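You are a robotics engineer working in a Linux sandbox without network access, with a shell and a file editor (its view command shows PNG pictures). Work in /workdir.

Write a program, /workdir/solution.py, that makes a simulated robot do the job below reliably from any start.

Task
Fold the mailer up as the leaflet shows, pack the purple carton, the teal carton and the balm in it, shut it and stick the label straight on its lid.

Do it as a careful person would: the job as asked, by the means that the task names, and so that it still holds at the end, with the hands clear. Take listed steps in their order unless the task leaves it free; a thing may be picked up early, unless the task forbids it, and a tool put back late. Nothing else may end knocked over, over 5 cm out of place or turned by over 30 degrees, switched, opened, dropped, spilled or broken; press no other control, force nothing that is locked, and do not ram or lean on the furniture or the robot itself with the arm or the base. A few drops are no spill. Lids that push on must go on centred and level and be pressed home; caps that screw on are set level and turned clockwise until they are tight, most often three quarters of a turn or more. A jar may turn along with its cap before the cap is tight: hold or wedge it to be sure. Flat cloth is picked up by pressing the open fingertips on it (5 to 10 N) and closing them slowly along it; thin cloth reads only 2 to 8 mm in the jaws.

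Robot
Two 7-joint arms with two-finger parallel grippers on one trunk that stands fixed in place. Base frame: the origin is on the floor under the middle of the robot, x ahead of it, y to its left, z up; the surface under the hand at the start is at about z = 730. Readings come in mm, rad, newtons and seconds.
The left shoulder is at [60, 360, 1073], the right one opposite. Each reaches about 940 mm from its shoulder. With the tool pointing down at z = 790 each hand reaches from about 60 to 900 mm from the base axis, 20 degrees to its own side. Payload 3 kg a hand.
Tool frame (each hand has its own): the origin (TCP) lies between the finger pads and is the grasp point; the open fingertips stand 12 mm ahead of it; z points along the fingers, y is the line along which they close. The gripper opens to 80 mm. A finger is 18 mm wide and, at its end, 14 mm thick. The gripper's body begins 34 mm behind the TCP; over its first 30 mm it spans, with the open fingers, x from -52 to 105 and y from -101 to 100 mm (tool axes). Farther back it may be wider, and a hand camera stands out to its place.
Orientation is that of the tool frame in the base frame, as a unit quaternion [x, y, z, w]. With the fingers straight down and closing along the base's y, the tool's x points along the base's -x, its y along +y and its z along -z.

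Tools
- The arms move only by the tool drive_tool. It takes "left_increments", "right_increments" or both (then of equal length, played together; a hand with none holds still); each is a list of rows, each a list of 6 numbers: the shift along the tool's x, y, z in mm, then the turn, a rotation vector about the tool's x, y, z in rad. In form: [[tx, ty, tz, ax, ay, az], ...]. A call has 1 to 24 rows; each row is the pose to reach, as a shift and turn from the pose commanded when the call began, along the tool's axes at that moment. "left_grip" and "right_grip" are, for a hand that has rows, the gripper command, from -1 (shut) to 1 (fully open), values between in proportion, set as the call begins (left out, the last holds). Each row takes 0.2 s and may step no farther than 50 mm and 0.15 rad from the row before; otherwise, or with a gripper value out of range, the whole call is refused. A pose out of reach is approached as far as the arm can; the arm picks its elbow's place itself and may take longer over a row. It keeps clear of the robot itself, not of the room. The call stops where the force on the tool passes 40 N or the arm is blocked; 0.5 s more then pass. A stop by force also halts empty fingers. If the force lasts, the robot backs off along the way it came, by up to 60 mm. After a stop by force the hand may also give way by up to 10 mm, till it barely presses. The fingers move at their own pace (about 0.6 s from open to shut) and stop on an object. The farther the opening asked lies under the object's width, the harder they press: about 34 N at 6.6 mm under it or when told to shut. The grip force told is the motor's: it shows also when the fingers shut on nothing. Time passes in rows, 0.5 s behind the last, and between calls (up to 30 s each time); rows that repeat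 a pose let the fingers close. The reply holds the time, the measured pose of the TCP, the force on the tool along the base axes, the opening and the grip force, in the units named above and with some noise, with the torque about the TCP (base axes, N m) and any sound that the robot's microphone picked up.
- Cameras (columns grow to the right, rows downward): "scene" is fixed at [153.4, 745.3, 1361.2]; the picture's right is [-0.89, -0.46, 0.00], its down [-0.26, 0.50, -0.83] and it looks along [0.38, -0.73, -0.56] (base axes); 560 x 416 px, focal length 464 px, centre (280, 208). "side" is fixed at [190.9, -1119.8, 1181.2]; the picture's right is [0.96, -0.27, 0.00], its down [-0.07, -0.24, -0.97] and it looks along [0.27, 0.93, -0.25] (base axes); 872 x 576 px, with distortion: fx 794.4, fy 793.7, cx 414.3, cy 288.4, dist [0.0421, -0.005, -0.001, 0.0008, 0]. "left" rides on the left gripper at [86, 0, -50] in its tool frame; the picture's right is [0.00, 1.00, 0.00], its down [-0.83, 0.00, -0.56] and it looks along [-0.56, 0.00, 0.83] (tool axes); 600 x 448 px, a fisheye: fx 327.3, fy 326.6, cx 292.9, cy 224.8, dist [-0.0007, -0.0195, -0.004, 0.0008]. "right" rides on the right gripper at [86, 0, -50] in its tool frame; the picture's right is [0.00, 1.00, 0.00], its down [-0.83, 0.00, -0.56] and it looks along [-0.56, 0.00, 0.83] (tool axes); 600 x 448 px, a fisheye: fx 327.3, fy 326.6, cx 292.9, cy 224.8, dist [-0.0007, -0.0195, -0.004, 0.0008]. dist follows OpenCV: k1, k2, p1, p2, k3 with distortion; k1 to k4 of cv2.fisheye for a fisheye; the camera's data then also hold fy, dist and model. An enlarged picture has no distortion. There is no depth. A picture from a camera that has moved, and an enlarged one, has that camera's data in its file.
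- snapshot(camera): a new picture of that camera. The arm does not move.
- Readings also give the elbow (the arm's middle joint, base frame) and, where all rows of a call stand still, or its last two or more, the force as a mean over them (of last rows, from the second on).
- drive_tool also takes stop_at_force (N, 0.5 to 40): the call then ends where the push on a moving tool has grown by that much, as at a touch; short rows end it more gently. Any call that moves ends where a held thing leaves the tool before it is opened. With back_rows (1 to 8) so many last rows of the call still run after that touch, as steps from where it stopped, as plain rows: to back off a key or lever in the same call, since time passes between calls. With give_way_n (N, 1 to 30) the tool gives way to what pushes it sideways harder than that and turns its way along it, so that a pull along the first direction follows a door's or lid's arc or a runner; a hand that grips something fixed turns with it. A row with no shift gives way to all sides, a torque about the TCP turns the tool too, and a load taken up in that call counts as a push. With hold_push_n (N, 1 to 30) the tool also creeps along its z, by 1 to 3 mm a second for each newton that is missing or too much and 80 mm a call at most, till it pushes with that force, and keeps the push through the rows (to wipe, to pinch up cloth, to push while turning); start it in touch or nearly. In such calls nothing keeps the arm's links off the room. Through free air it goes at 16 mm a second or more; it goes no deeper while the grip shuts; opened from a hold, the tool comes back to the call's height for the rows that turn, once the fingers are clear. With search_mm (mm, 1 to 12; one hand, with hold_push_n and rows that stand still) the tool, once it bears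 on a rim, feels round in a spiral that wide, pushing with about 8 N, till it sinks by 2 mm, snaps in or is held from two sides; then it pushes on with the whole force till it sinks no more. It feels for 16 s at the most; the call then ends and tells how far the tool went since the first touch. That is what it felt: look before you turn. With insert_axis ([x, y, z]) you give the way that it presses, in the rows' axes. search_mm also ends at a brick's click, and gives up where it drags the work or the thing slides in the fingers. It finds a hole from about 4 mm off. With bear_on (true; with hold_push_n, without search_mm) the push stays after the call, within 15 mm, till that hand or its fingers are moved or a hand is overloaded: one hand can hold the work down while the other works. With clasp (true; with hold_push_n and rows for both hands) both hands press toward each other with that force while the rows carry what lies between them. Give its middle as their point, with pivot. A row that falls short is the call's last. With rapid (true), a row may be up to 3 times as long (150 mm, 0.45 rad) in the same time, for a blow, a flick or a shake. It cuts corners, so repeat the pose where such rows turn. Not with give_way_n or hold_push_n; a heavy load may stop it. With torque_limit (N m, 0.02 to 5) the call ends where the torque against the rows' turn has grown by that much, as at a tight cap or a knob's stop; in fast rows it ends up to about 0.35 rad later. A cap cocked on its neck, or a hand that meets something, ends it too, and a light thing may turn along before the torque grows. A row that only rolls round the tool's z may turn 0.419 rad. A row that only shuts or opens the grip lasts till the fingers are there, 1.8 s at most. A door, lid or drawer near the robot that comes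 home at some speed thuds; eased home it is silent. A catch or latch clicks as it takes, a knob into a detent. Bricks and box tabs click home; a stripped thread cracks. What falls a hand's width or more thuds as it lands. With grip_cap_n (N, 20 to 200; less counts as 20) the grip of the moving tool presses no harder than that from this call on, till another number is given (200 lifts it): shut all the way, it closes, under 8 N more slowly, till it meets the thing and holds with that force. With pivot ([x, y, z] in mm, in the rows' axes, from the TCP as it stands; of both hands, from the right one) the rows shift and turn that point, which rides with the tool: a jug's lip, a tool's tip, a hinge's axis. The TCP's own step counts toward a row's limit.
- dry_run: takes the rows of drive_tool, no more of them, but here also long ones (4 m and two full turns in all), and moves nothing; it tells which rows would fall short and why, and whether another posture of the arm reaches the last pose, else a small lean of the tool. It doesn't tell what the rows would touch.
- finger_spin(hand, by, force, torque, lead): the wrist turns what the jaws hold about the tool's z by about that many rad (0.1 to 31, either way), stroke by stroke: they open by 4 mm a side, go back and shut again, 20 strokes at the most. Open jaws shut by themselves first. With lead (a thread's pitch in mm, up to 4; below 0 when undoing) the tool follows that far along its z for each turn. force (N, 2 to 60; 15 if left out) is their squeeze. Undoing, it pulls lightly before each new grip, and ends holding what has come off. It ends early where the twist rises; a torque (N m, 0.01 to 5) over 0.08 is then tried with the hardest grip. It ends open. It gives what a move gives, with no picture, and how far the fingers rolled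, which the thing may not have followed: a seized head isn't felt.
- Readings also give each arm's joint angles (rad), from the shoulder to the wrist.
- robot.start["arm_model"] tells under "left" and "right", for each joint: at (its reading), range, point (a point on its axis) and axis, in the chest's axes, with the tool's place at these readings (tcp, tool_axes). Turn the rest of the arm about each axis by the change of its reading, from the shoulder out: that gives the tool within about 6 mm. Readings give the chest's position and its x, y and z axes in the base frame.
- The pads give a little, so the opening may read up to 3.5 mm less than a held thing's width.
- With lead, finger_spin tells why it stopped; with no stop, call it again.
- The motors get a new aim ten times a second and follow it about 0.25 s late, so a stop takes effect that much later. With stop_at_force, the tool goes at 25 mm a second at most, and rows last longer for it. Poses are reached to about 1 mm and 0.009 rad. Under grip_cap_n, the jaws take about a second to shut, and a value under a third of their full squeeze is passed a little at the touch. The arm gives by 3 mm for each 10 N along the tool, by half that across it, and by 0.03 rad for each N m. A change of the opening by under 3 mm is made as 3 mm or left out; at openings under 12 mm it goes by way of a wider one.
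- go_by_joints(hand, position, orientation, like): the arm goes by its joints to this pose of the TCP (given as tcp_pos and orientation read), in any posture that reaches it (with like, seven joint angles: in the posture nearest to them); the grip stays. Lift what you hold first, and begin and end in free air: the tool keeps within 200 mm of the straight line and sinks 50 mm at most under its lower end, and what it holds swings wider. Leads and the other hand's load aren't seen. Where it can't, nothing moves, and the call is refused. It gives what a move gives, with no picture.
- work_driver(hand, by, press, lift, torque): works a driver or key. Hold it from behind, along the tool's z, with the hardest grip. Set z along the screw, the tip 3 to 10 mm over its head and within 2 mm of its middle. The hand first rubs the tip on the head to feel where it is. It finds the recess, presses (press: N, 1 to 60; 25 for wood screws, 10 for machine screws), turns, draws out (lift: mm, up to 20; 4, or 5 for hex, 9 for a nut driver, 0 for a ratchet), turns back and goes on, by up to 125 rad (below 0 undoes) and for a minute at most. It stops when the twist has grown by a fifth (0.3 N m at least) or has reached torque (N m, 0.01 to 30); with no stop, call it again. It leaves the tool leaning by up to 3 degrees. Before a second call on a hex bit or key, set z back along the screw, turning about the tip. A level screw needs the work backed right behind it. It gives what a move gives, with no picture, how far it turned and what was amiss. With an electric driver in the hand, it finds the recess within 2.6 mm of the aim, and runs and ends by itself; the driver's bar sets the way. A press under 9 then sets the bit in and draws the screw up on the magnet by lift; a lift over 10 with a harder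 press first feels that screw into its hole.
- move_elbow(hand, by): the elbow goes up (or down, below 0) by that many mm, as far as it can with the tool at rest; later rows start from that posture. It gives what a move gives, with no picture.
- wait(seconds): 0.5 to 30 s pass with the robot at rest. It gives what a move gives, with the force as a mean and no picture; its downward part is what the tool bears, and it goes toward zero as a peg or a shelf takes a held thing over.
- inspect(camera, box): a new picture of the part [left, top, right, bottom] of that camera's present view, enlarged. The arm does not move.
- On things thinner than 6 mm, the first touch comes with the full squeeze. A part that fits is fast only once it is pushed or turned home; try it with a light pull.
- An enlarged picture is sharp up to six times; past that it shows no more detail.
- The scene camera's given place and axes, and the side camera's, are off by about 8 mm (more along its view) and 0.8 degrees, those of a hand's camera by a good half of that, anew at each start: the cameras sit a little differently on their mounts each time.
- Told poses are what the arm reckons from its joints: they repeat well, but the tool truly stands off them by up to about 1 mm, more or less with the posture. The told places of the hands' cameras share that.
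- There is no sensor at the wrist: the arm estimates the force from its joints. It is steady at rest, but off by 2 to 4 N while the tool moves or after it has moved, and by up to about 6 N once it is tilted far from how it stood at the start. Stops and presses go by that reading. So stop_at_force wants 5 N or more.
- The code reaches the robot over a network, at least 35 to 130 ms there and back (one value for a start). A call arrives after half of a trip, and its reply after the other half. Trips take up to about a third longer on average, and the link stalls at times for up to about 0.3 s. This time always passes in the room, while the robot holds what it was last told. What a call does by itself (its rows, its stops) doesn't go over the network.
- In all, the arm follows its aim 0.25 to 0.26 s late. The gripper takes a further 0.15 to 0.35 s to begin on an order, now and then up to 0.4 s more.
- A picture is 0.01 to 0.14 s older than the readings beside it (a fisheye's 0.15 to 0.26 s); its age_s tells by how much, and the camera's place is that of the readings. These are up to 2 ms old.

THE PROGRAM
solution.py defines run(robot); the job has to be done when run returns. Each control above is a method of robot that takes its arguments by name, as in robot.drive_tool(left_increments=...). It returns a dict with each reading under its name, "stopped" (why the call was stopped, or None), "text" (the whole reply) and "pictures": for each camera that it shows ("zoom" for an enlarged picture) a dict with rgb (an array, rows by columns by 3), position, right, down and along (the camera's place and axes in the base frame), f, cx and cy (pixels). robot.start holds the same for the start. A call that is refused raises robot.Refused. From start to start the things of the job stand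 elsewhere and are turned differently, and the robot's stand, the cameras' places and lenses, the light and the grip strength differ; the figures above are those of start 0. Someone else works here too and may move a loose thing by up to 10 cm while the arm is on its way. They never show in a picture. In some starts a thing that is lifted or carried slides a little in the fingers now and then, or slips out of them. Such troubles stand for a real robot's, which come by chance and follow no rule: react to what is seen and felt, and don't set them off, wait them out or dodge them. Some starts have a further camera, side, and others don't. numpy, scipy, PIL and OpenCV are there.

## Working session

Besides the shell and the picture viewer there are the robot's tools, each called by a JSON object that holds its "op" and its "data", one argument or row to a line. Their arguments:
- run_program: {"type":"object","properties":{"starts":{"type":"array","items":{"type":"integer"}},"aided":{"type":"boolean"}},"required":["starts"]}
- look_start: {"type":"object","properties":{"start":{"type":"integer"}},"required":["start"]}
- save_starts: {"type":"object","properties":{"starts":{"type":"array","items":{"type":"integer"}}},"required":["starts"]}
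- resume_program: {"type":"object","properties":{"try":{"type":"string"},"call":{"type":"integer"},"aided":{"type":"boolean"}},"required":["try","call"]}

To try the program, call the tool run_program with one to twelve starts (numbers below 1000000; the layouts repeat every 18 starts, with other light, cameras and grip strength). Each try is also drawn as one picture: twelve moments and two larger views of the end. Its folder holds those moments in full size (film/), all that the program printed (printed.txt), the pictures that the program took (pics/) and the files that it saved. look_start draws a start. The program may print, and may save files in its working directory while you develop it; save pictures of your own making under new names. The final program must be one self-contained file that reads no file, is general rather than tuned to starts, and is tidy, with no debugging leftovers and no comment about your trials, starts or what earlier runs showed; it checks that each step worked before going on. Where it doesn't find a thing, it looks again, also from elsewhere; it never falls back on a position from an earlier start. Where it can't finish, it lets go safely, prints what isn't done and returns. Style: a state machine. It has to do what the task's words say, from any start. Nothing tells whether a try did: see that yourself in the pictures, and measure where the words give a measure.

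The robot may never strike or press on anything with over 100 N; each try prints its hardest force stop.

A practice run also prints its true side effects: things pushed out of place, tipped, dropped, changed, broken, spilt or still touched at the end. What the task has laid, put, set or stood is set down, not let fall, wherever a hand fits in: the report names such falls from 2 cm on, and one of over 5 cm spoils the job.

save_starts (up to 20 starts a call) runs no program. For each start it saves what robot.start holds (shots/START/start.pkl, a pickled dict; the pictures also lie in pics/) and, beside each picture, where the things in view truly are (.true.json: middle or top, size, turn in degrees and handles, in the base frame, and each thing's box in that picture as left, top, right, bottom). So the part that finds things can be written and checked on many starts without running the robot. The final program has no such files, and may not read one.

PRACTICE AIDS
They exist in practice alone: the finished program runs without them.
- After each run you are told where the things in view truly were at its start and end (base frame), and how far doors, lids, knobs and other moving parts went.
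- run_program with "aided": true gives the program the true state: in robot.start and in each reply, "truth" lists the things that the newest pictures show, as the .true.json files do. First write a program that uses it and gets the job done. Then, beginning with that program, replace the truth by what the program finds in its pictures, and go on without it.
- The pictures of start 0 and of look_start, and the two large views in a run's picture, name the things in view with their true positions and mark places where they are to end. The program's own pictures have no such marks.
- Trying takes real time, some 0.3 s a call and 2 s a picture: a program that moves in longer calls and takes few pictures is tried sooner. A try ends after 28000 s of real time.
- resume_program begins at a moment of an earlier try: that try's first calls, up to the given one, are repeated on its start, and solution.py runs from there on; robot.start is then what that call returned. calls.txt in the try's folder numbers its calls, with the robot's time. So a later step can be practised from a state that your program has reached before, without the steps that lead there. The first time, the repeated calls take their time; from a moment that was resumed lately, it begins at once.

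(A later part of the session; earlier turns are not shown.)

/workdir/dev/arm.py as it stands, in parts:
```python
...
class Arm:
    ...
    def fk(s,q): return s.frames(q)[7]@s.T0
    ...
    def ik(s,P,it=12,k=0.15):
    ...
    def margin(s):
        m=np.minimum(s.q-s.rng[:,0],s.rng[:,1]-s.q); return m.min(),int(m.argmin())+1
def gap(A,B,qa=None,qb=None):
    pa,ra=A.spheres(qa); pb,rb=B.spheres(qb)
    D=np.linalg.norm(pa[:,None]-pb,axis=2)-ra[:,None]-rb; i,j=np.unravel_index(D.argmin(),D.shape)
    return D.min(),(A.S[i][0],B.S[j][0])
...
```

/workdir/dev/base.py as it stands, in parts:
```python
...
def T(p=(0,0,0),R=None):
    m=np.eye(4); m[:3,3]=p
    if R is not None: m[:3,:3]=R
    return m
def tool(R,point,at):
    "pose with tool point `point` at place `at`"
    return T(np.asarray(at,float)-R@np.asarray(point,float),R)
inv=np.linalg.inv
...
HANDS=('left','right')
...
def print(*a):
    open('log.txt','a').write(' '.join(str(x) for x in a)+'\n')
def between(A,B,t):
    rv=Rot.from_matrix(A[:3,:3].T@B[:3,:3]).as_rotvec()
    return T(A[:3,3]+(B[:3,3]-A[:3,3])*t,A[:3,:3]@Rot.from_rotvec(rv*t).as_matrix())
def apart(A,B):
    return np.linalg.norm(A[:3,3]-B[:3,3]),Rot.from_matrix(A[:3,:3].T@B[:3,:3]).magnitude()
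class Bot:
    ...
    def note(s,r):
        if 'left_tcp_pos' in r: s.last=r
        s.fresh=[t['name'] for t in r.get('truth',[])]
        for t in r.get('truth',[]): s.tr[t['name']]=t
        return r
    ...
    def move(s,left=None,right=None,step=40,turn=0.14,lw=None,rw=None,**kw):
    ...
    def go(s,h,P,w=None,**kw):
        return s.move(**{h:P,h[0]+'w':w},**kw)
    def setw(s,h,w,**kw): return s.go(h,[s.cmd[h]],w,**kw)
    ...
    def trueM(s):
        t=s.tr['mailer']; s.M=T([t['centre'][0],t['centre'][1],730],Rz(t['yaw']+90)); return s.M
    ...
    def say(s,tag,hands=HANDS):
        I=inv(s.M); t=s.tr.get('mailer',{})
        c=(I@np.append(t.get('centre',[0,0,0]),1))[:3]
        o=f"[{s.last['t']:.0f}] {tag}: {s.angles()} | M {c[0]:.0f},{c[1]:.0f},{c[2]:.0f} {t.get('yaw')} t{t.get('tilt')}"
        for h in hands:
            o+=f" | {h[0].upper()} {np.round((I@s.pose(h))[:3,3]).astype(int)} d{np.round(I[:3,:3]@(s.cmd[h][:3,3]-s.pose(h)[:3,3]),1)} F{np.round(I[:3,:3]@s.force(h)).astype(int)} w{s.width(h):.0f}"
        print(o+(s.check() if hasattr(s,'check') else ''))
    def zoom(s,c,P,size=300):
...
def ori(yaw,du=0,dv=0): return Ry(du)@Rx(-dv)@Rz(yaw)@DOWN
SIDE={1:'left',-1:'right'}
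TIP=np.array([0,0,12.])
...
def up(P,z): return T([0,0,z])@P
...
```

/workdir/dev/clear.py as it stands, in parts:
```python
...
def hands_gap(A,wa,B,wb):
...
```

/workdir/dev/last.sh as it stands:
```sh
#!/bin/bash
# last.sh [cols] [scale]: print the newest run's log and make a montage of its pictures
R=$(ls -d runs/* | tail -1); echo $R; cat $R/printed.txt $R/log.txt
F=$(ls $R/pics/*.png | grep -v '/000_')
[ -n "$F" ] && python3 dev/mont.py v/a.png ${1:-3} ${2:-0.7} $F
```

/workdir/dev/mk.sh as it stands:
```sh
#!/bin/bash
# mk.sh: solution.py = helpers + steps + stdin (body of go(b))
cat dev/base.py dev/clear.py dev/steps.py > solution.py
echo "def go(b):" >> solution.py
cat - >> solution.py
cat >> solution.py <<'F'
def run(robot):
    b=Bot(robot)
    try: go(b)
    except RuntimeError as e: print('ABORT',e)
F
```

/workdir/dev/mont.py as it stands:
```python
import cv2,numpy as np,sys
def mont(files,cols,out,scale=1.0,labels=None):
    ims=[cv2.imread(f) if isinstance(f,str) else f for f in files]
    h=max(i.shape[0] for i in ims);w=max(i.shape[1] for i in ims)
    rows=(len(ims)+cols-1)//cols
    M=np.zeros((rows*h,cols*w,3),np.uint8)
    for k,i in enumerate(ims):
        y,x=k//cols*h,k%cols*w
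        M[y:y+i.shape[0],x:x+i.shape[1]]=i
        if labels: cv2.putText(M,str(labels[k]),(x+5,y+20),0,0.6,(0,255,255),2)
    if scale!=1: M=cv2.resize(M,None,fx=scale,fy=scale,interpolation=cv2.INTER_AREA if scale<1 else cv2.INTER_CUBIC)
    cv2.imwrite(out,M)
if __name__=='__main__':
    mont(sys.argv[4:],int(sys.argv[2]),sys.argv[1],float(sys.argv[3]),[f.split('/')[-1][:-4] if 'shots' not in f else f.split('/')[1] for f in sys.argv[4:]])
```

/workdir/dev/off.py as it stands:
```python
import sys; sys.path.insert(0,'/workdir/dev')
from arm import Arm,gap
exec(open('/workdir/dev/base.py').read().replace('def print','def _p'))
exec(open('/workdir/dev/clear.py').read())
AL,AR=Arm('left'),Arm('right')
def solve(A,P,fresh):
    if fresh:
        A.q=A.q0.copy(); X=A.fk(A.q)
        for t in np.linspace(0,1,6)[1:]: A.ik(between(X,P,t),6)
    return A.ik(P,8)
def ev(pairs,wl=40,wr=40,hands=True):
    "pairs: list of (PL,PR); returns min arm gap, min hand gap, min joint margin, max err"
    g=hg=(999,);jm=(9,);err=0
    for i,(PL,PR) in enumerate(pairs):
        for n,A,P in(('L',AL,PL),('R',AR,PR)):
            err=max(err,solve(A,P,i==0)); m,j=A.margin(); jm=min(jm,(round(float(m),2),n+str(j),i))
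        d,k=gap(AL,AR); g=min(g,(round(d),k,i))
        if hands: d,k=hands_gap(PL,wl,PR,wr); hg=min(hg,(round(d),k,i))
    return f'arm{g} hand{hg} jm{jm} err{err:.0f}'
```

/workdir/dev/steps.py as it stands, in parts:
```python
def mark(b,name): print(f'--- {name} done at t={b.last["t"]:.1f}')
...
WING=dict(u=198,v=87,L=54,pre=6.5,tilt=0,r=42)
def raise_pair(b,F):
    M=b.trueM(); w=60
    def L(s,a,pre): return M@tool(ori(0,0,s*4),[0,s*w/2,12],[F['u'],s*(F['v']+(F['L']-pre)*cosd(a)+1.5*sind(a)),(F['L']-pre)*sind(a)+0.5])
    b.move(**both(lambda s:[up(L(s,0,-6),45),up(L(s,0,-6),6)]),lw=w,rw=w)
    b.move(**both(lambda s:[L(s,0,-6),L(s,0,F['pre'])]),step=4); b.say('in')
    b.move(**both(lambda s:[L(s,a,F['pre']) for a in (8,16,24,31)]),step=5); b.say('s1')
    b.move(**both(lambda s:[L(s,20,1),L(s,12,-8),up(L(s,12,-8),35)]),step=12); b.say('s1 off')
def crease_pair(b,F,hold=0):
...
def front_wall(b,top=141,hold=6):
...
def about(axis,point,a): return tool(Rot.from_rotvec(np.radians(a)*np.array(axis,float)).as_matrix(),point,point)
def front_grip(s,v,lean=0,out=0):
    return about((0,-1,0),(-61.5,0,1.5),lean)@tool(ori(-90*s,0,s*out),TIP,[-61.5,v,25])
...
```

View /workdir/v/a.png

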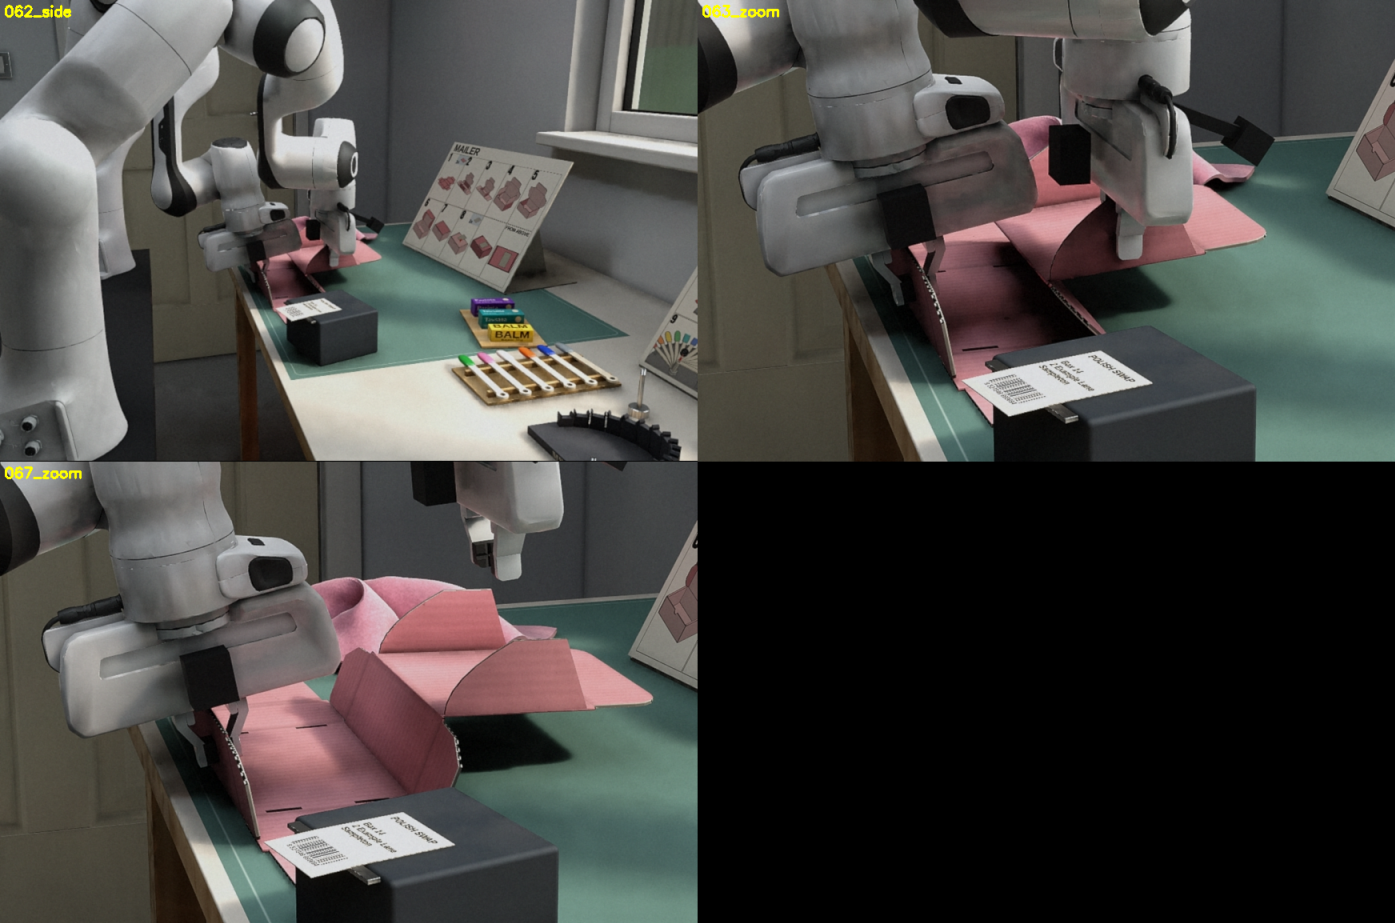

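```bash
cd /workdir; python3 - <<'E'
s=open('dev/steps.py').read()
s=s.replace('top=141','top=152')
s=s[:s.index('def front_grip')]
s+='''def wall_tilt(k,a): return about((0,k,0),(k*61.5,0,1.5),90-a)
def front_grip(s,v,a=88,out=0,z=36):
    return wall_tilt(-1,a)@tool(ori(-90*s,0,s*out),TIP,[-61.5,v,z])
def hold_front(b,s,v,a=88,out=0,z=36):
    h=SIDE[s]; G=b.M@front_grip(s,v,a,out,z)
    b.go(h,[up(G,70)],44); b.go(h,G,step=15); b.setw(h,0); b.say('hold front')
    return G
def let_go(b,h,w=30,z=80):
    b.setw(h,w); P=b.cmd[h]; b.go(h,[P@T([0,0,-35]),up(P@T([0,0,-35]),z-35)])
def park(b,s):
    b.go(SIDE[s],b.M@tool(ori(-45*s),TIP,[-20,s*260,230]))
def lid_pose(a,beta): return about((0,-1,0),(61.5,0,1.5),a)@about((0,-1,0),(124,0,1.5),beta-a)
def back_wall(b,d=62):
    M=b.trueM()
    G=tool(ori(180,5),TIP,[124+d,-87,15])
    b.go('right',up(M@G,70),40)
    hold_front(b,1,-28,88,0,32)
    b.go('right',M@G,step=15); b.setw('right',0); b.say('wing')
    F=lambda a:M@front_grip(1,-28,a,0,32)
    b.go('left',F(108))
    for A,f in ((((8,10),(16,22),(24,36)),108),(((32,42),(40,42),(50,38)),105),(((65,30),(80,25),(100,20)),85),(((115,12),(125,8),(140,4)),76)):
        b.move(right=[M@lid_pose(*a)@G for a in A],left=[between(b.cmd['left'],F(f),t/3) for t in(1,2,3)],step=8); b.say(f'a={A[-1]}')
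    b.note(b.r.wait(seconds=7)); b.say('held')
    b.go('right',[M@lid_pose(*a)@G for a in((120,6),(100,6),(75,2))],step=8); b.say('back')
    let_go(b,'right'); b.say('off')
def ear(b,s,k,top=132,hold=5):
    h=SIDE[s]; r=36
    yaw,lean,start={(1,1):(-90,8,0),(-1,1):(90,8,0),(-1,-1):(90,-15,0),(1,-1):(90,0,14)}[s,k]
    G=tool(ori(yaw,0,s*lean),TIP,[k*61.5,s*(95+r),46])
    P=lambda t,a=86:b.M@wall_tilt(k,a)@about((0,0,s*k),(k*61.5,s*95,0),t)@G
    a0=76 if k>0 else 88
    b.go(h,up(P(start,a0),75),56); b.go(h,P(start,a0),step=15); b.setw(h,0); b.say(f'ear {s} {k}')
    b.go(h,[P(t) for t in np.linspace(start,top,9)],turn=0.13); b.say('twisted')
    b.note(b.r.wait(seconds=hold))
    b.go(h,[P(t) for t in np.linspace(top,78,4)]); let_go(b,h,24); b.say('ear done')
def prelift(b,s,G,top=62):
    "the hand on side -s holds the front wall"
    h=SIDE[-s]; P=lambda a:b.M@about((-s,0,0),(0,s*98.4,1.5),a)@inv(b.M)@G
    b.go(h,[P(a) for a in np.linspace(0,top,9)[1:]],step=20); b.say('rolled')
    b.note(b.r.wait(seconds=4))
    b.go(h,[P(a) for a in np.linspace(top,0,9)[1:]],step=20); b.say('prelifted')
'''
open('dev/steps.py','w').write(s)
E
dev/mk.sh <<'E'
    b.trueM()
    front_wall(b); mark(b,'front')
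    raise_pair(b,WING); crease_pair(b,WING,2); mark(b,'wings')
    back_wall(b); park(b,-1); let_go(b,'left'); mark(b,'back')
    b.trueM(); G=hold_front(b,1,66,88,20)
    ear(b,-1,1); ear(b,-1,-1); park(b,-1); mark(b,'right ears')
    b.zoom('side',[50,0,50],500)
    prelift(b,-1,G); mark(b,'prelift')
    b.zoom('side',[50,0,50],500)
E
```

```text
(no output)
```

{"op": "resume_program", "data": {
  "try": "027_start0",
  "call": 10,
  "aided": true
}}

```text
start 0: the program ran to its end; ended at 81 s after 33 calls; force stops 0; side effects: swap box front is still touched; swap box right dust is still touched; picture: runs/036_start0/film.png
truly, at the start (base frame, mm): mailer middle [529.0, 147.0, 731.0], turned -106.0 degrees; purple carton middle [774.0, -134.0, 749.0], turned -12.0 degrees; mailer inside top [533.0, 146.0, 733.0], turned -106.0 degrees; teal carton middle [760.0, -189.0, 749.0], turned -15.0 degrees; balm middle [746.0, -244.0, 747.0], turned -18.0 degrees; label middle [410.0, -187.0, 805.0], turned -76.0 degrees; label feeder middle [447.0, -178.0, 767.0], turned -76.0 degrees; swatch stick middle [624.0, -368.0, 748.0], turned 89.0 degrees; swatch stick middle [658.0, -368.0, 748.0], turned 90.0 degrees; mailer front wall middle [440.0, 173.0, 731.0], turned to 0.0 degrees (shut 90.0, open 0.0); swatch stick middle [691.0, -368.0, 748.0], turned 91.0 degrees; mailer back wall middle [618.0, 121.0, 731.0], turned to -0.0 degrees (shut 90.0, open 0.0); mailer left outer wall middle [565.0, 272.0, 731.0], turned to 0.0 degrees (shut 90.0, open 0.0); mailer right outer wall middle [492.0, 23.0, 731.0], turned to 0.0 degrees (shut 90.0, open 0.0); mailer left front ear middle [475.0, 291.0, 731.0], turned to -0.0 degrees (shut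 90.0, open 0.0); mailer right front ear middle [406.0, 56.0, 731.0], turned to -0.0 degrees (shut 90.0, open 0.0)
truly, at the end (base frame, mm): mailer middle [449.0, 163.0, 734.0], turned -89.0 degrees; purple carton middle [774.0, -134.0, 749.0], turned -12.0 degrees; mailer inside top [453.0, 163.0, 736.0], turned -89.0 degrees; teal carton middle [760.0, -189.0, 749.0], turned -15.0 degrees; balm middle [746.0, -244.0, 747.0], turned -18.0 degrees; label middle [410.0, -187.0, 805.0], turned -76.0 degrees; mailer right lid wing middle [620.0, 79.0, 797.0], turned to 90.3 degrees (shut 90.0, open 0.0); mailer front wall middle [397.0, 162.0, 761.0], turned to 110.9 degrees (shut 90.0, open 0.0); mailer lid middle [627.0, 166.0, 775.0], turned to 11.4 degrees (shut 90.0, open 0.0); mailer right front ear middle [393.0, 40.0, 762.0], turned to -12.1 degrees (shut 90.0, open 0.0); mailer right back ear middle [542.0, 42.0, 744.0], turned to 0.2 degrees (shut 90.0, open 0.0); mailer right outer wall middle [451.0, 33.0, 735.0], turned to 0.1 degrees (shut 90.0, open 0.0); mailer tuck flap middle [707.0, 167.0, 810.0], turned to 0.0 degrees (shut 90.0, open 0.0); mailer back wall middle [541.0, 164.0, 744.0], turned to 9.6 degrees (shut 90.0, open 0.0); mailer left front ear middle [389.0, 284.0, 762.0], turned to -12.1 degrees (shut 90.0, open 0.0); mailer left outer wall middle [447.0, 293.0, 734.0], turned to 0.1 degrees (shut 90.0, open 0.0)
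truly, parts that move: mailer front wall turns from 90 (shut) to 0 (open) degrees: 0 at the start, 0 to 146.6 on the way, 110.9 at the end; mailer back wall turns from 90 (shut) to 0 (open) degrees: -0 at the start, -0 to 9.6 on the way, 9.6 at the end; mailer left outer wall turns from 90 (shut) to 0 (open) degrees: 0 at the start, 0 to 0.9 on the way, 0.1 at the end; mailer right outer wall turns from 90 (shut) to 0 (open) degrees: 0 at the start, 0 to 0.7 on the way, 0.1 at the end; mailer left front ear turns from 90 (shut) to 0 (open) degrees: -0 at the start, -12.1 to -0 on the way, -12.1 at the end; mailer right front ear turns from 90 (shut) to 0 (open) degrees: -0 at the start, -27.9 to -0 on the way, -12.1 at the end; mailer left wall top turns from 90 (shut) to 0 (open) degrees: 0.1 at the start, 0.1 to 0.1 on the way, 0.1 at the end; mailer right wall top turns from 90 (shut) to 0 (open) degrees: 0.1 at the start, 0.1 to 0.1 on the way, 0.1 at the end
```

```bash
cd /workdir; dev/last.sh 2 0.8 2>/dev/null| cut -c1-280 | sed -n '9,12p;21,$p'
```

```text
[33] a=152: FW=143 RFE=-15 | M 2,0,1 -89.0 t0 | L [93 52 18] d[-3.4 -0.1 -7.5] F[ 4  1 18] w79 | R [  0 -44  48] d[3.1 -1.1 -6.0] F[-7  0 13] w57 !L:body/front wall 4
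[41] rel: FW=86 RFE=-12 | M 2,0,1 -89.0 t0 | L [92 52 18] d[-3.3 -0.1 -7.4] F[ 3  1 18] w79 | R [-59 -44  76] d[-0.8 0.3 0.4] F[0 0 0] w56
[43] up: FW=86 LFE=-12 RFE=-12 | M 1,0,2 -89.0 t0 | L [ 91  52 118] d[0.3 -0.3 0.3] F[-1  0  0] w80 | R [-59 -44 155] d[-0.6 0.5 0.8] F[0 0 0] w56
--- front done at t=42.6
--- wings done at t=66.1
[74] hold front: FW=87 LFE=-12 RFE=-12 RLW=97 | M 1,-0,2 -89.0 t0 | L [-62 -29  44] d[-0.7 0.7 0.4] F[1 1 2] w3 | R [188 -86  96] d[-0.8 -0.8 0.7] F[ 0 -1  0] w40 !L:finger/front wall -0
[77] wing: FW=87 LFE=-12 RFE=-12 RLW=90 | M 1,-0,2 -89.0 t0 | L [-62 -29  44] d[-0.7 0.7 0.4] F[1 1 1] w3 | R [188 -86  27] d[-0.9 -0.8 0.2] F[ 2 -2  1] w3 !L:finger/front wall -0, R:body/right lid wing 1, R:finger/right lid wing -1
  TEXT right hand out of reach, approached as far as the arm can: row 8 (row 8: the arm would meet the other arm; short by 9.0 mm and 0.087 rad)
ABORT reach
```

```bash
cd /workdir; cat > dev/fake.py <<'E'
exec(open('/workdir/dev/off.py').read())
class _R:
    def wait(s,**k): return {}
class Fake(Bot):
    def __init__(s,M,quiet=False):
        s.M=M; s.r=_R(); s.last={'t':0}; s.w={'left':80,'right':80}; s.A={'left':AL,'right':AR}; s.quiet=quiet
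        for A in (AL,AR): A.q=A.q0.copy()
        s.cmd={h:s.A[h].fk(s.A[h].q) for h in HANDS}; s.reset()
    def reset(s): s.g=(999,);s.hg=(999,);s.jm=(9,);s.err=0
    def note(s,r): return r
    def trueM(s): return s.M
    def zoom(s,*a): pass
    def pose(s,h): return s.cmd[h]
    def move(s,left=None,right=None,step=40,turn=0.14,lw=None,rw=None,**kw):
        paths={h:([p] if isinstance(p,np.ndarray) else list(p)) for h,p in zip(HANDS,(left,right)) if p is not None}
        n=max(len(p) for p in paths.values())
        for p in paths.values(): p+= [p[-1]]*(n-len(p))
        if lw is not None: s.w['left']=lw
        if rw is not None: s.w['right']=rw
        for k in range(n):
            m=1; prev=dict(s.cmd)
            for h in paths:
                d,a=apart(prev[h],paths[h][k]); m=max(m,math.ceil(d/45),math.ceil(a/.25))
            for j in range(1,m+1):
                for h in paths:
                    s.cmd[h]=between(prev[h],paths[h][k],j/m); s.err=max(s.err,s.A[h].ik(s.cmd[h],7)); mm,jj=s.A[h].margin(); s.jm=min(s.jm,(round(float(mm),2),h[0]+str(jj)))
                d,kk=gap(AL,AR); s.g=min(s.g,(round(d),kk))
                if j==m or j%2==0:
                    d,kk=hands_gap(s.cmd['left'],s.w['left'],s.cmd['right'],s.w['right']); s.hg=min(s.hg,(round(d),kk))
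        return s.last
    def say(s,tag,hands=None):
        bad=s.g[0]<28 or s.hg[0]<8 or s.jm[0]<0.12 or s.err>2
        if bad or not s.quiet: print('  ','!!' if bad else '  ',tag,'arm',s.g,'hand',s.hg,'jm',s.jm,'err%.0f'%s.err)
        s.reset()
exec(open('/workdir/dev/steps.py').read())
def mark(b,n): pass
LAY=((225,65),(285,220),(350,15),(360,150))
E
python3 - <<'E'
s=open('/workdir/dev/steps.py').read()
a=s.index('def back_wall'); e=s.index('def ear')
s=s[:a]+'''def back_wall(b,d=76,lean=28,co=34,f0=102):
    M=b.trueM()
    G=tool(ori(0,lean),TIP,[124+d,-87,19])
    b.go('right',up(M@G,70),40)
    hold_front(b,1,-28,88,0,32)
    b.go('right',M@G,step=15); b.setw('right',0); b.say('wing')
    F=lambda a:M@front_grip(1,-28,a,0,32)
    b.go('left',F(f0))
    for A,f in ((((8,10),(16,22),(24,co)),f0),(((32,co),(40,co),(50,co-4)),f0-5),(((65,25),(80,20),(100,15)),85),(((115,10),(125,6),(140,4)),78)):
        b.move(right=[M@lid_pose(*a)@G for a in A],left=[between(b.cmd['left'],F(f),t/3) for t in(1,2,3)],step=8); b.say(f'a={A[-1]}')
    b.note(b.r.wait(seconds=7)); b.say('held')
    b.go('right',[M@lid_pose(*a)@G for a in((120,6),(100,6),(75,2))],step=8); b.say('back')
    let_go(b,'right'); b.say('off')
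'''+s[e:]
open('/workdir/dev/steps.py','w').write(s)
E
cat > /tmp/a.py <<'E'
exec(open('/workdir/dev/fake.py').read())
for edge,yc in LAY:
    print(edge,yc); b=Fake(T([edge+110,yc,730]),True)
    b.move(left=b.M@tool(ori(-90),TIP,[0,130,100]),right=b.M@tool(ori(90),TIP,[0,-130,100]))
    front_wall(b); raise_pair(b,WING); crease_pair(b,WING,2); back_wall(b); park(b,-1); let_go(b,'left')
    b.M=T([min(500,edge+200),yc,730])
    G=hold_front(b,1,66,88,20); ear(b,-1,1); ear(b,-1,-1); park(b,-1); prelift(b,-1,G)
    let_go(b,'left'); park(b,1); G=hold_front(b,-1,-66,88,20); ear(b,1,1); ear(b,1,-1); park(b,1); prelift(b,1,G)
E
time python3 /tmp/a.py
```

```text
225 65
   !! hold arm (18, (5, 5)) hand (67, 'body/body') jm (0.07, 'l4') err0
   !! a=130 arm (26, (5, 5)) hand (61, 'body/box') jm (0.6, 'r4') err0
   !! a=152 arm (21, (5, 5)) hand (55, 'body/box') jm (0.67, 'r4') err0
   !! rel arm (25, (5, 5)) hand (59, 'body/box') jm (0.52, 'r4') err0
   !! s1 arm (122, (5, 6)) hand (2, 'body/body') jm (0.7, 'l4') err0
   !! hold front arm (166, (6, 7)) hand (83, 'wrist/body') jm (0.09, 'r4') err0
   !! twisted arm (20, (5, 6)) hand (23, 'box/cam') jm (0.34, 'r7') err0
   !! ear done arm (20, (5, 6)) hand (23, 'box/cam') jm (0.32, 'r7') err0
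   !! ear -1 -1 arm (4, (5, 6)) hand (69, 'box/body') jm (0.51, 'r4') err0
   !! twisted arm (6, (5, 6)) hand (18, 'box/body') jm (0.54, 'r4') err0
   !! rolled arm (-24, (6, 7)) hand (-30, 'wrist/body') jm (0.24, 'l4') err0
   !! prelifted arm (13, (6, 7)) hand (-29, 'wrist/body') jm (0.18, 'l4') err0
   !! hold front arm (308, (7, 7)) hand (228, 'body/box') jm (0.11, 'l4') err0
   !! ear 1 -1 arm (153, (7, 7)) hand (60, 'cam/box') jm (0.0, 'l7') err2
   !! twisted arm (95, (7, 7)) hand (9, 'body/box') jm (0.0, 'l7') err3
   !! rolled arm (-24, (7, 6)) hand (-30, 'body/wrist') jm (0.17, 'l4') err0
   !! prelifted arm (-1, (5, 6)) hand (-29, 'body/wrist') jm (0.41, 'r6') err0
285 220
   !! hold arm (61, (5, 6)) hand (67, 'body/body') jm (0.11, 'l4') err0
   !! s1 arm (76, (5, 6)) hand (2, 'body/body') jm (0.78, 'r2') err0
   !! hold front arm (66, (5, 6)) hand (18, 'body/body') jm (0.04, 'l4') err14
   !! wing arm (183, (6, 5)) hand (99, 'body/cam') jm (0.18, 'r2') err16
   !! a=(100, 15) arm (105, (6, 6)) hand (43, 'body/cam') jm (0.08, 'l4') err0
   !! a=(140, 4) arm (151, (6, 6)) hand (18, 'body/cam') jm (0.04, 'l4') err0
   !! hold front arm (104, (5, 7)) hand (83, 'wrist/body') jm (0.03, 'l4') err2
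   !! twisted arm (18, (5, 6)) hand (23, 'box/cam') jm (0.33, 'r7') err0
   !! ear done arm (18, (5, 6)) hand (23, 'box/cam') jm (0.32, 'r7') err0
   !! ear -1 -1 arm (5, (5, 6)) hand (69, 'box/body') jm (1.08, 'r2') err0
   !! twisted arm (8, (5, 6)) hand (18, 'box/body') jm (0.81, 'r6') err0
   !! rolled arm (-24, (6, 7)) hand (-30, 'wrist/body') jm (0.22, 'l4') err0
   !! prelifted arm (13, (6, 7)) hand (-29, 'wrist/body') jm (0.21, 'l4') err0
   !! rolled arm (-13, (5, 6)) hand (-30, 'body/wrist') jm (0.26, 'l4') err69
   !! prelifted arm (-12, (5, 6)) hand (-29, 'body/wrist') jm (0.58, 'r2') err27
350 15
   !! s1 arm (120, (5, 6)) hand (2, 'body/body') jm (0.92, 'r2') err0
   !! rolled arm (-24, (6, 7)) hand (-30, 'wrist/body') jm (0.45, 'r4') err0
   !! prelifted arm (13, (6, 7)) hand (-29, 'wrist/body') jm (0.45, 'l4') err0
   !! ear 1 -1 arm (153, (7, 7)) hand (60, 'cam/box') jm (0.03, 'l7') err0
   !! twisted arm (95, (7, 7)) hand (9, 'body/box') jm (0.0, 'l7') err2
   !! rolled arm (-24, (7, 6)) hand (-30, 'body/wrist') jm (0.44, 'l4') err0
   !! prelifted arm (2, (5, 6)) hand (-29, 'body/wrist') jm (0.5, 'r4') err0
360 150
   !! s1 arm (94, (5, 6)) hand (2, 'body/body') jm (0.73, 'r2') err0
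   !! hold front arm (77, (5, 6)) hand (18, 'body/body') jm (0.16, 'r4') err40
   !! wing arm (148, (6, 5)) hand (99, 'body/cam') jm (0.16, 'r4') err42
   !! ear -1 -1 arm (1, (5, 6)) hand (69, 'box/body') jm (0.91, 'r4') err0
   !! twisted arm (2, (5, 6)) hand (18, 'box/body') jm (0.7, 'r6') err0
   !! rolled arm (-24, (6, 7)) hand (-30, 'wrist/body') jm (0.32, 'l4') err0
   !! prelifted arm (13, (6, 7)) hand (-29, 'wrist/body') jm (0.31, 'l4') err0
   !! rolled arm (-22, (5, 5)) hand (-30, 'body/wrist') jm (0.09, 'r4') err19
   !! prelifted arm (144, (7, 5)) hand (-29, 'body/wrist') jm (0.0, 'r2') err426
real	0m9.673s
user	0m9.722s
sys	0m0.056s
```

```bash
cd /workdir; ls; ls dev; cat dev/base.py; cat dev/mk.sh; cat dev/last.sh
```

```text
dev
pics
runs
shots
solution.py
start0
v
arm.py
base.py
cam.py
clear.py
fake.py
last.sh
mk.sh
mont.py
off.py
steps.py
tops.py
import numpy as np, cv2, math, time
np.set_printoptions(suppress=True,linewidth=200,formatter={'float_kind':lambda x:'%.1f'%x})
from scipy.spatial.transform import Rotation as Rot

DOWN=np.diag([-1.,1,-1])
def Rz(d): return Rot.from_euler('z',d,degrees=True).as_matrix()
def Ry(d): return Rot.from_euler('y',d,degrees=True).as_matrix()
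def Rx(d): return Rot.from_euler('x',d,degrees=True).as_matrix()
def T(p=(0,0,0),R=None):
    m=np.eye(4); m[:3,3]=p
    if R is not None: m[:3,:3]=R
    return m
def tool(R,point,at):
    "pose with tool point `point` at place `at`"
    return T(np.asarray(at,float)-R@np.asarray(point,float),R)
inv=np.linalg.inv
def sind(a): return math.sin(math.radians(a))
def cosd(a): return math.cos(math.radians(a))
def grip(w): return float(np.clip(w/40-1,-1,1))
HANDS=('left','right')
KNOWN=['t','chest position','chest axes']+[h+x for h in HANDS for x in ('_tcp_pos','_orientation','_ft_force','_wrist_torque','_gripper_width','_gripper_force','_joint angles','_elbow'," joints allow a turn about the tool's z of")]
def print(*a):
    open('log.txt','a').write(' '.join(str(x) for x in a)+'\n')
def between(A,B,t):
    rv=Rot.from_matrix(A[:3,:3].T@B[:3,:3]).as_rotvec()
    return T(A[:3,3]+(B[:3,3]-A[:3,3])*t,A[:3,:3]@Rot.from_rotvec(rv*t).as_matrix())
def apart(A,B):
    return np.linalg.norm(A[:3,3]-B[:3,3]),Rot.from_matrix(A[:3,:3].T@B[:3,:3]).magnitude()
class Bot:
    def __init__(s,robot):
        s.r=robot; s.last=robot.start
        s.cmd={h:s.pose(h) for h in HANDS}
        s.tr={}; s.note(robot.start); s.M=np.eye(4)
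    def note(s,r):
        if 'left_tcp_pos' in r: s.last=r
        s.fresh=[t['name'] for t in r.get('truth',[])]
        for t in r.get('truth',[]): s.tr[t['name']]=t
        return r
    def pose(s,h): return T(s.last[h+'_tcp_pos'],Rot.from_quat(s.last[h+'_orientation']).as_matrix())
    def force(s,h): return np.array(s.last[h+'_ft_force'])
    def width(s,h): return s.last[h+'_gripper_width']
    def move(s,left=None,right=None,step=40,turn=0.14,lw=None,rw=None,**kw):
        paths={h:([p] if isinstance(p,np.ndarray) else list(p)) for h,p in zip(HANDS,(left,right)) if p is not None}
        n=max(len(p) for p in paths.values())
        for p in paths.values(): p+= [p[-1]]*(n-len(p))
        rows={h:[] for h in paths}; prev={h:s.cmd[h] for h in paths}
        for k in range(n):
            m=1
            for h in paths:
                d,a=apart(prev[h],paths[h][k]); m=max(m,math.ceil(d/step),math.ceil(a/turn))
            for h in paths:
                rows[h]+=[between(prev[h],paths[h][k],j/m) for j in range(1,m+1)]; prev[h]=paths[h][k]
        N=len(next(iter(rows.values())))
        for i in range(0,N,24):
            a=dict(kw)
            for h in rows:
                I=inv(s.cmd[h])
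                a[h+'_increments']=[[float(x) for x in list((I@P)[:3,3])+list(Rot.from_matrix((I@P)[:3,:3]).as_rotvec())] for P in rows[h][i:i+24]]
            if lw is not None: a['left_grip']=grip(lw)
            if rw is not None: a['right_grip']=grip(rw)
            s.note(s.r.drive_tool(**a))
            for h in rows: s.cmd[h]=rows[h][i:i+24][-1]
            for line in s.last['text'].split('\n'):
                if line.split(':')[0] not in KNOWN and 'stops so far' not in line and 'ruth' not in line and 'mean force' not in line: print('  TEXT',line[:200])
            if 'out of reach' in s.last['text']:
                for h in rows:
                    if apart(s.cmd[h],s.pose(h))[0]>12: s.cmd[h]=s.pose(h)
                raise RuntimeError('reach')
            if s.last['stopped']:
                for h in (HANDS if 'force on the tool passed' in s.last['text'] else rows): s.cmd[h]=s.pose(h)
                break
        return s.last
    def go(s,h,P,w=None,**kw):
        return s.move(**{h:P,h[0]+'w':w},**kw)
    def setw(s,h,w,**kw): return s.go(h,[s.cmd[h]],w,**kw)
    def settle(s,h,P,n=2,tol=0.3):
        s.go(h,P)
        for _ in range(n):
            Q=s.pose(h); d,a=apart(P,Q)
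            if d<tol and a<0.003: break
            s.go(h,P@inv(Q)@s.cmd[h])
        s.cmd[h]=P.copy()
    # practice only
    def trueM(s):
        t=s.tr['mailer']; s.M=T([t['centre'][0],t['centre'][1],730],Rz(t['yaw']+90)); return s.M
    def angles(s):
        return ' '.join('%s=%.0f'%(''.join(w[0] for w in n.split()[1:]).upper(),s.tr[n]['now']) for n in sorted(s.fresh) if abs(s.tr[n].get('now',0))>1.5)
    def say(s,tag,hands=HANDS):
        I=inv(s.M); t=s.tr.get('mailer',{})
        c=(I@np.append(t.get('centre',[0,0,0]),1))[:3]
        o=f"[{s.last['t']:.0f}] {tag}: {s.angles()} | M {c[0]:.0f},{c[1]:.0f},{c[2]:.0f} {t.get('yaw')} t{t.get('tilt')}"
        for h in hands:
            o+=f" | {h[0].upper()} {np.round((I@s.pose(h))[:3,3]).astype(int)} d{np.round(I[:3,:3]@(s.cmd[h][:3,3]-s.pose(h)[:3,3]),1)} F{np.round(I[:3,:3]@s.force(h)).astype(int)} w{s.width(h):.0f}"
        print(o+(s.check() if hasattr(s,'check') else ''))
    def zoom(s,c,P,size=300):
        pic=s.r.start['pictures'].get(c) if c in('side','scene') and c in s.r.start.get('pictures',{}) else None
        if pic is None:
            if not hasattr(s,'fixed'): s.fixed={}
            if c not in s.fixed or c in HANDS: s.fixed[c]=s.r.snapshot(camera=c)['pictures'][c]
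            pic=s.fixed[c]
        W=(s.M@np.append(P,1))[:3]
        uv=project(pic,W); r=size/2*pic['f']/np.linalg.norm(W-pic['position'])
        H,Wd=pic['rgb'].shape[:2]
        box=[max(0,uv[0]-r),max(0,uv[1]-r*.7),min(Wd-1,uv[0]+r),min(H-1,uv[1]+r*.7)]
        return s.note(s.r.inspect(camera=c,box=[int(x) for x in box]))
    def snap(s,c): return s.note(s.r.snapshot(camera=c))['pictures'][c]
def project(pic,P):
    P=np.asarray(P,float)-np.asarray(pic['position'])
    x,y,z=P@np.asarray(pic['right']),P@np.asarray(pic['down']),P@np.asarray(pic['along'])
    f=pic['f'];fy=pic.get('fy',f);m=pic.get('model')
    if m=='fisheye':
        r=np.hypot(x,y)+1e-9; t=np.arctan2(r,z); k=pic['dist']
        td=t*(1+k[0]*t**2+k[1]*t**4+k[2]*t**6+k[3]*t**8)
        td=np.where(t>1.35,9,td)
        a,b=x/r*td,y/r*td
    else:
        z=np.maximum(z,1e-3)
        a,b=x/z,y/z
        if m:
            k1,k2,p1,p2,k3=pic['dist']; r2=a*a+b*b; s=1+k1*r2+k2*r2*r2+k3*r2**3
            a,b=a*s+2*p1*a*b+p2*(r2+2*a*a),b*s+p1*(r2+2*b*b)+2*p2*a*b
    return np.stack([f*a+pic['cx'],fy*b+pic['cy']],-1)

def ori(yaw,du=0,dv=0): return Ry(du)@Rx(-dv)@Rz(yaw)@DOWN
SIDE={1:'left',-1:'right'}
TIP=np.array([0,0,12.])
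def press(b,h,P,depth=6):
    "P: pose at which the fingertips just touch the card"
    sh=np.array([60,360 if h=='left' else -360])-P[:2,3]; sh/=np.linalg.norm(sh)
    b.go(h,T([0,0,6])@P)
    b.go(h,[P,T([*(sh*depth*0.3),-depth])@P],step=3)
def up(P,z): return T([0,0,z])@P
def both(f): return dict(left=f(1),right=f(-1))
def drag(b,M2):
    M=b.trueM()
    def two(M,z): return dict(left=M@tool(ori(-90),TIP,[0,130,z]),right=M@tool(ori(90),TIP,[0,-130,z]))
    b.move(**two(M,100),lw=40,rw=40)
    b.move(**two(M,10))
    b.move(**two(M,-1),step=3)
    b.move(**two(M2,-1),step=8,turn=0.03); b.say('dragged')
    b.move(**two(M2,100)); M=b.trueM(); print(M[:3,3],b.tr['mailer']['yaw'])
def dry(b,**paths):
    a={}
    for h,p in paths.items():
        I=inv(b.cmd[h]); a[h+'_increments']=[[float(x) for x in list((I@P)[:3,3])+list(Rot.from_matrix((I@P)[:3,:3]).as_rotvec())] for P in p]
    r=b.r.dry_run(**a); return r
#!/bin/bash
# mk.sh: solution.py = helpers + steps + stdin (body of go(b))
cat dev/base.py dev/clear.py dev/steps.py > solution.py
echo "def go(b):" >> solution.py
cat - >> solution.py
cat >> solution.py <<'F'
def run(robot):
    b=Bot(robot)
    try: go(b)
    except RuntimeError as e: print('ABORT',e)
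F
#!/bin/bash
# last.sh [cols] [scale]: print the newest run's log and make a montage of its pictures
R=$(ls -d runs/* | tail -1); echo $R; cat $R/printed.txt $R/log.txt
F=$(ls $R/pics/*.png | grep -v '/000_')
[ -n "$F" ] && python3 dev/mont.py v/a.png ${1:-3} ${2:-0.7} $F
```

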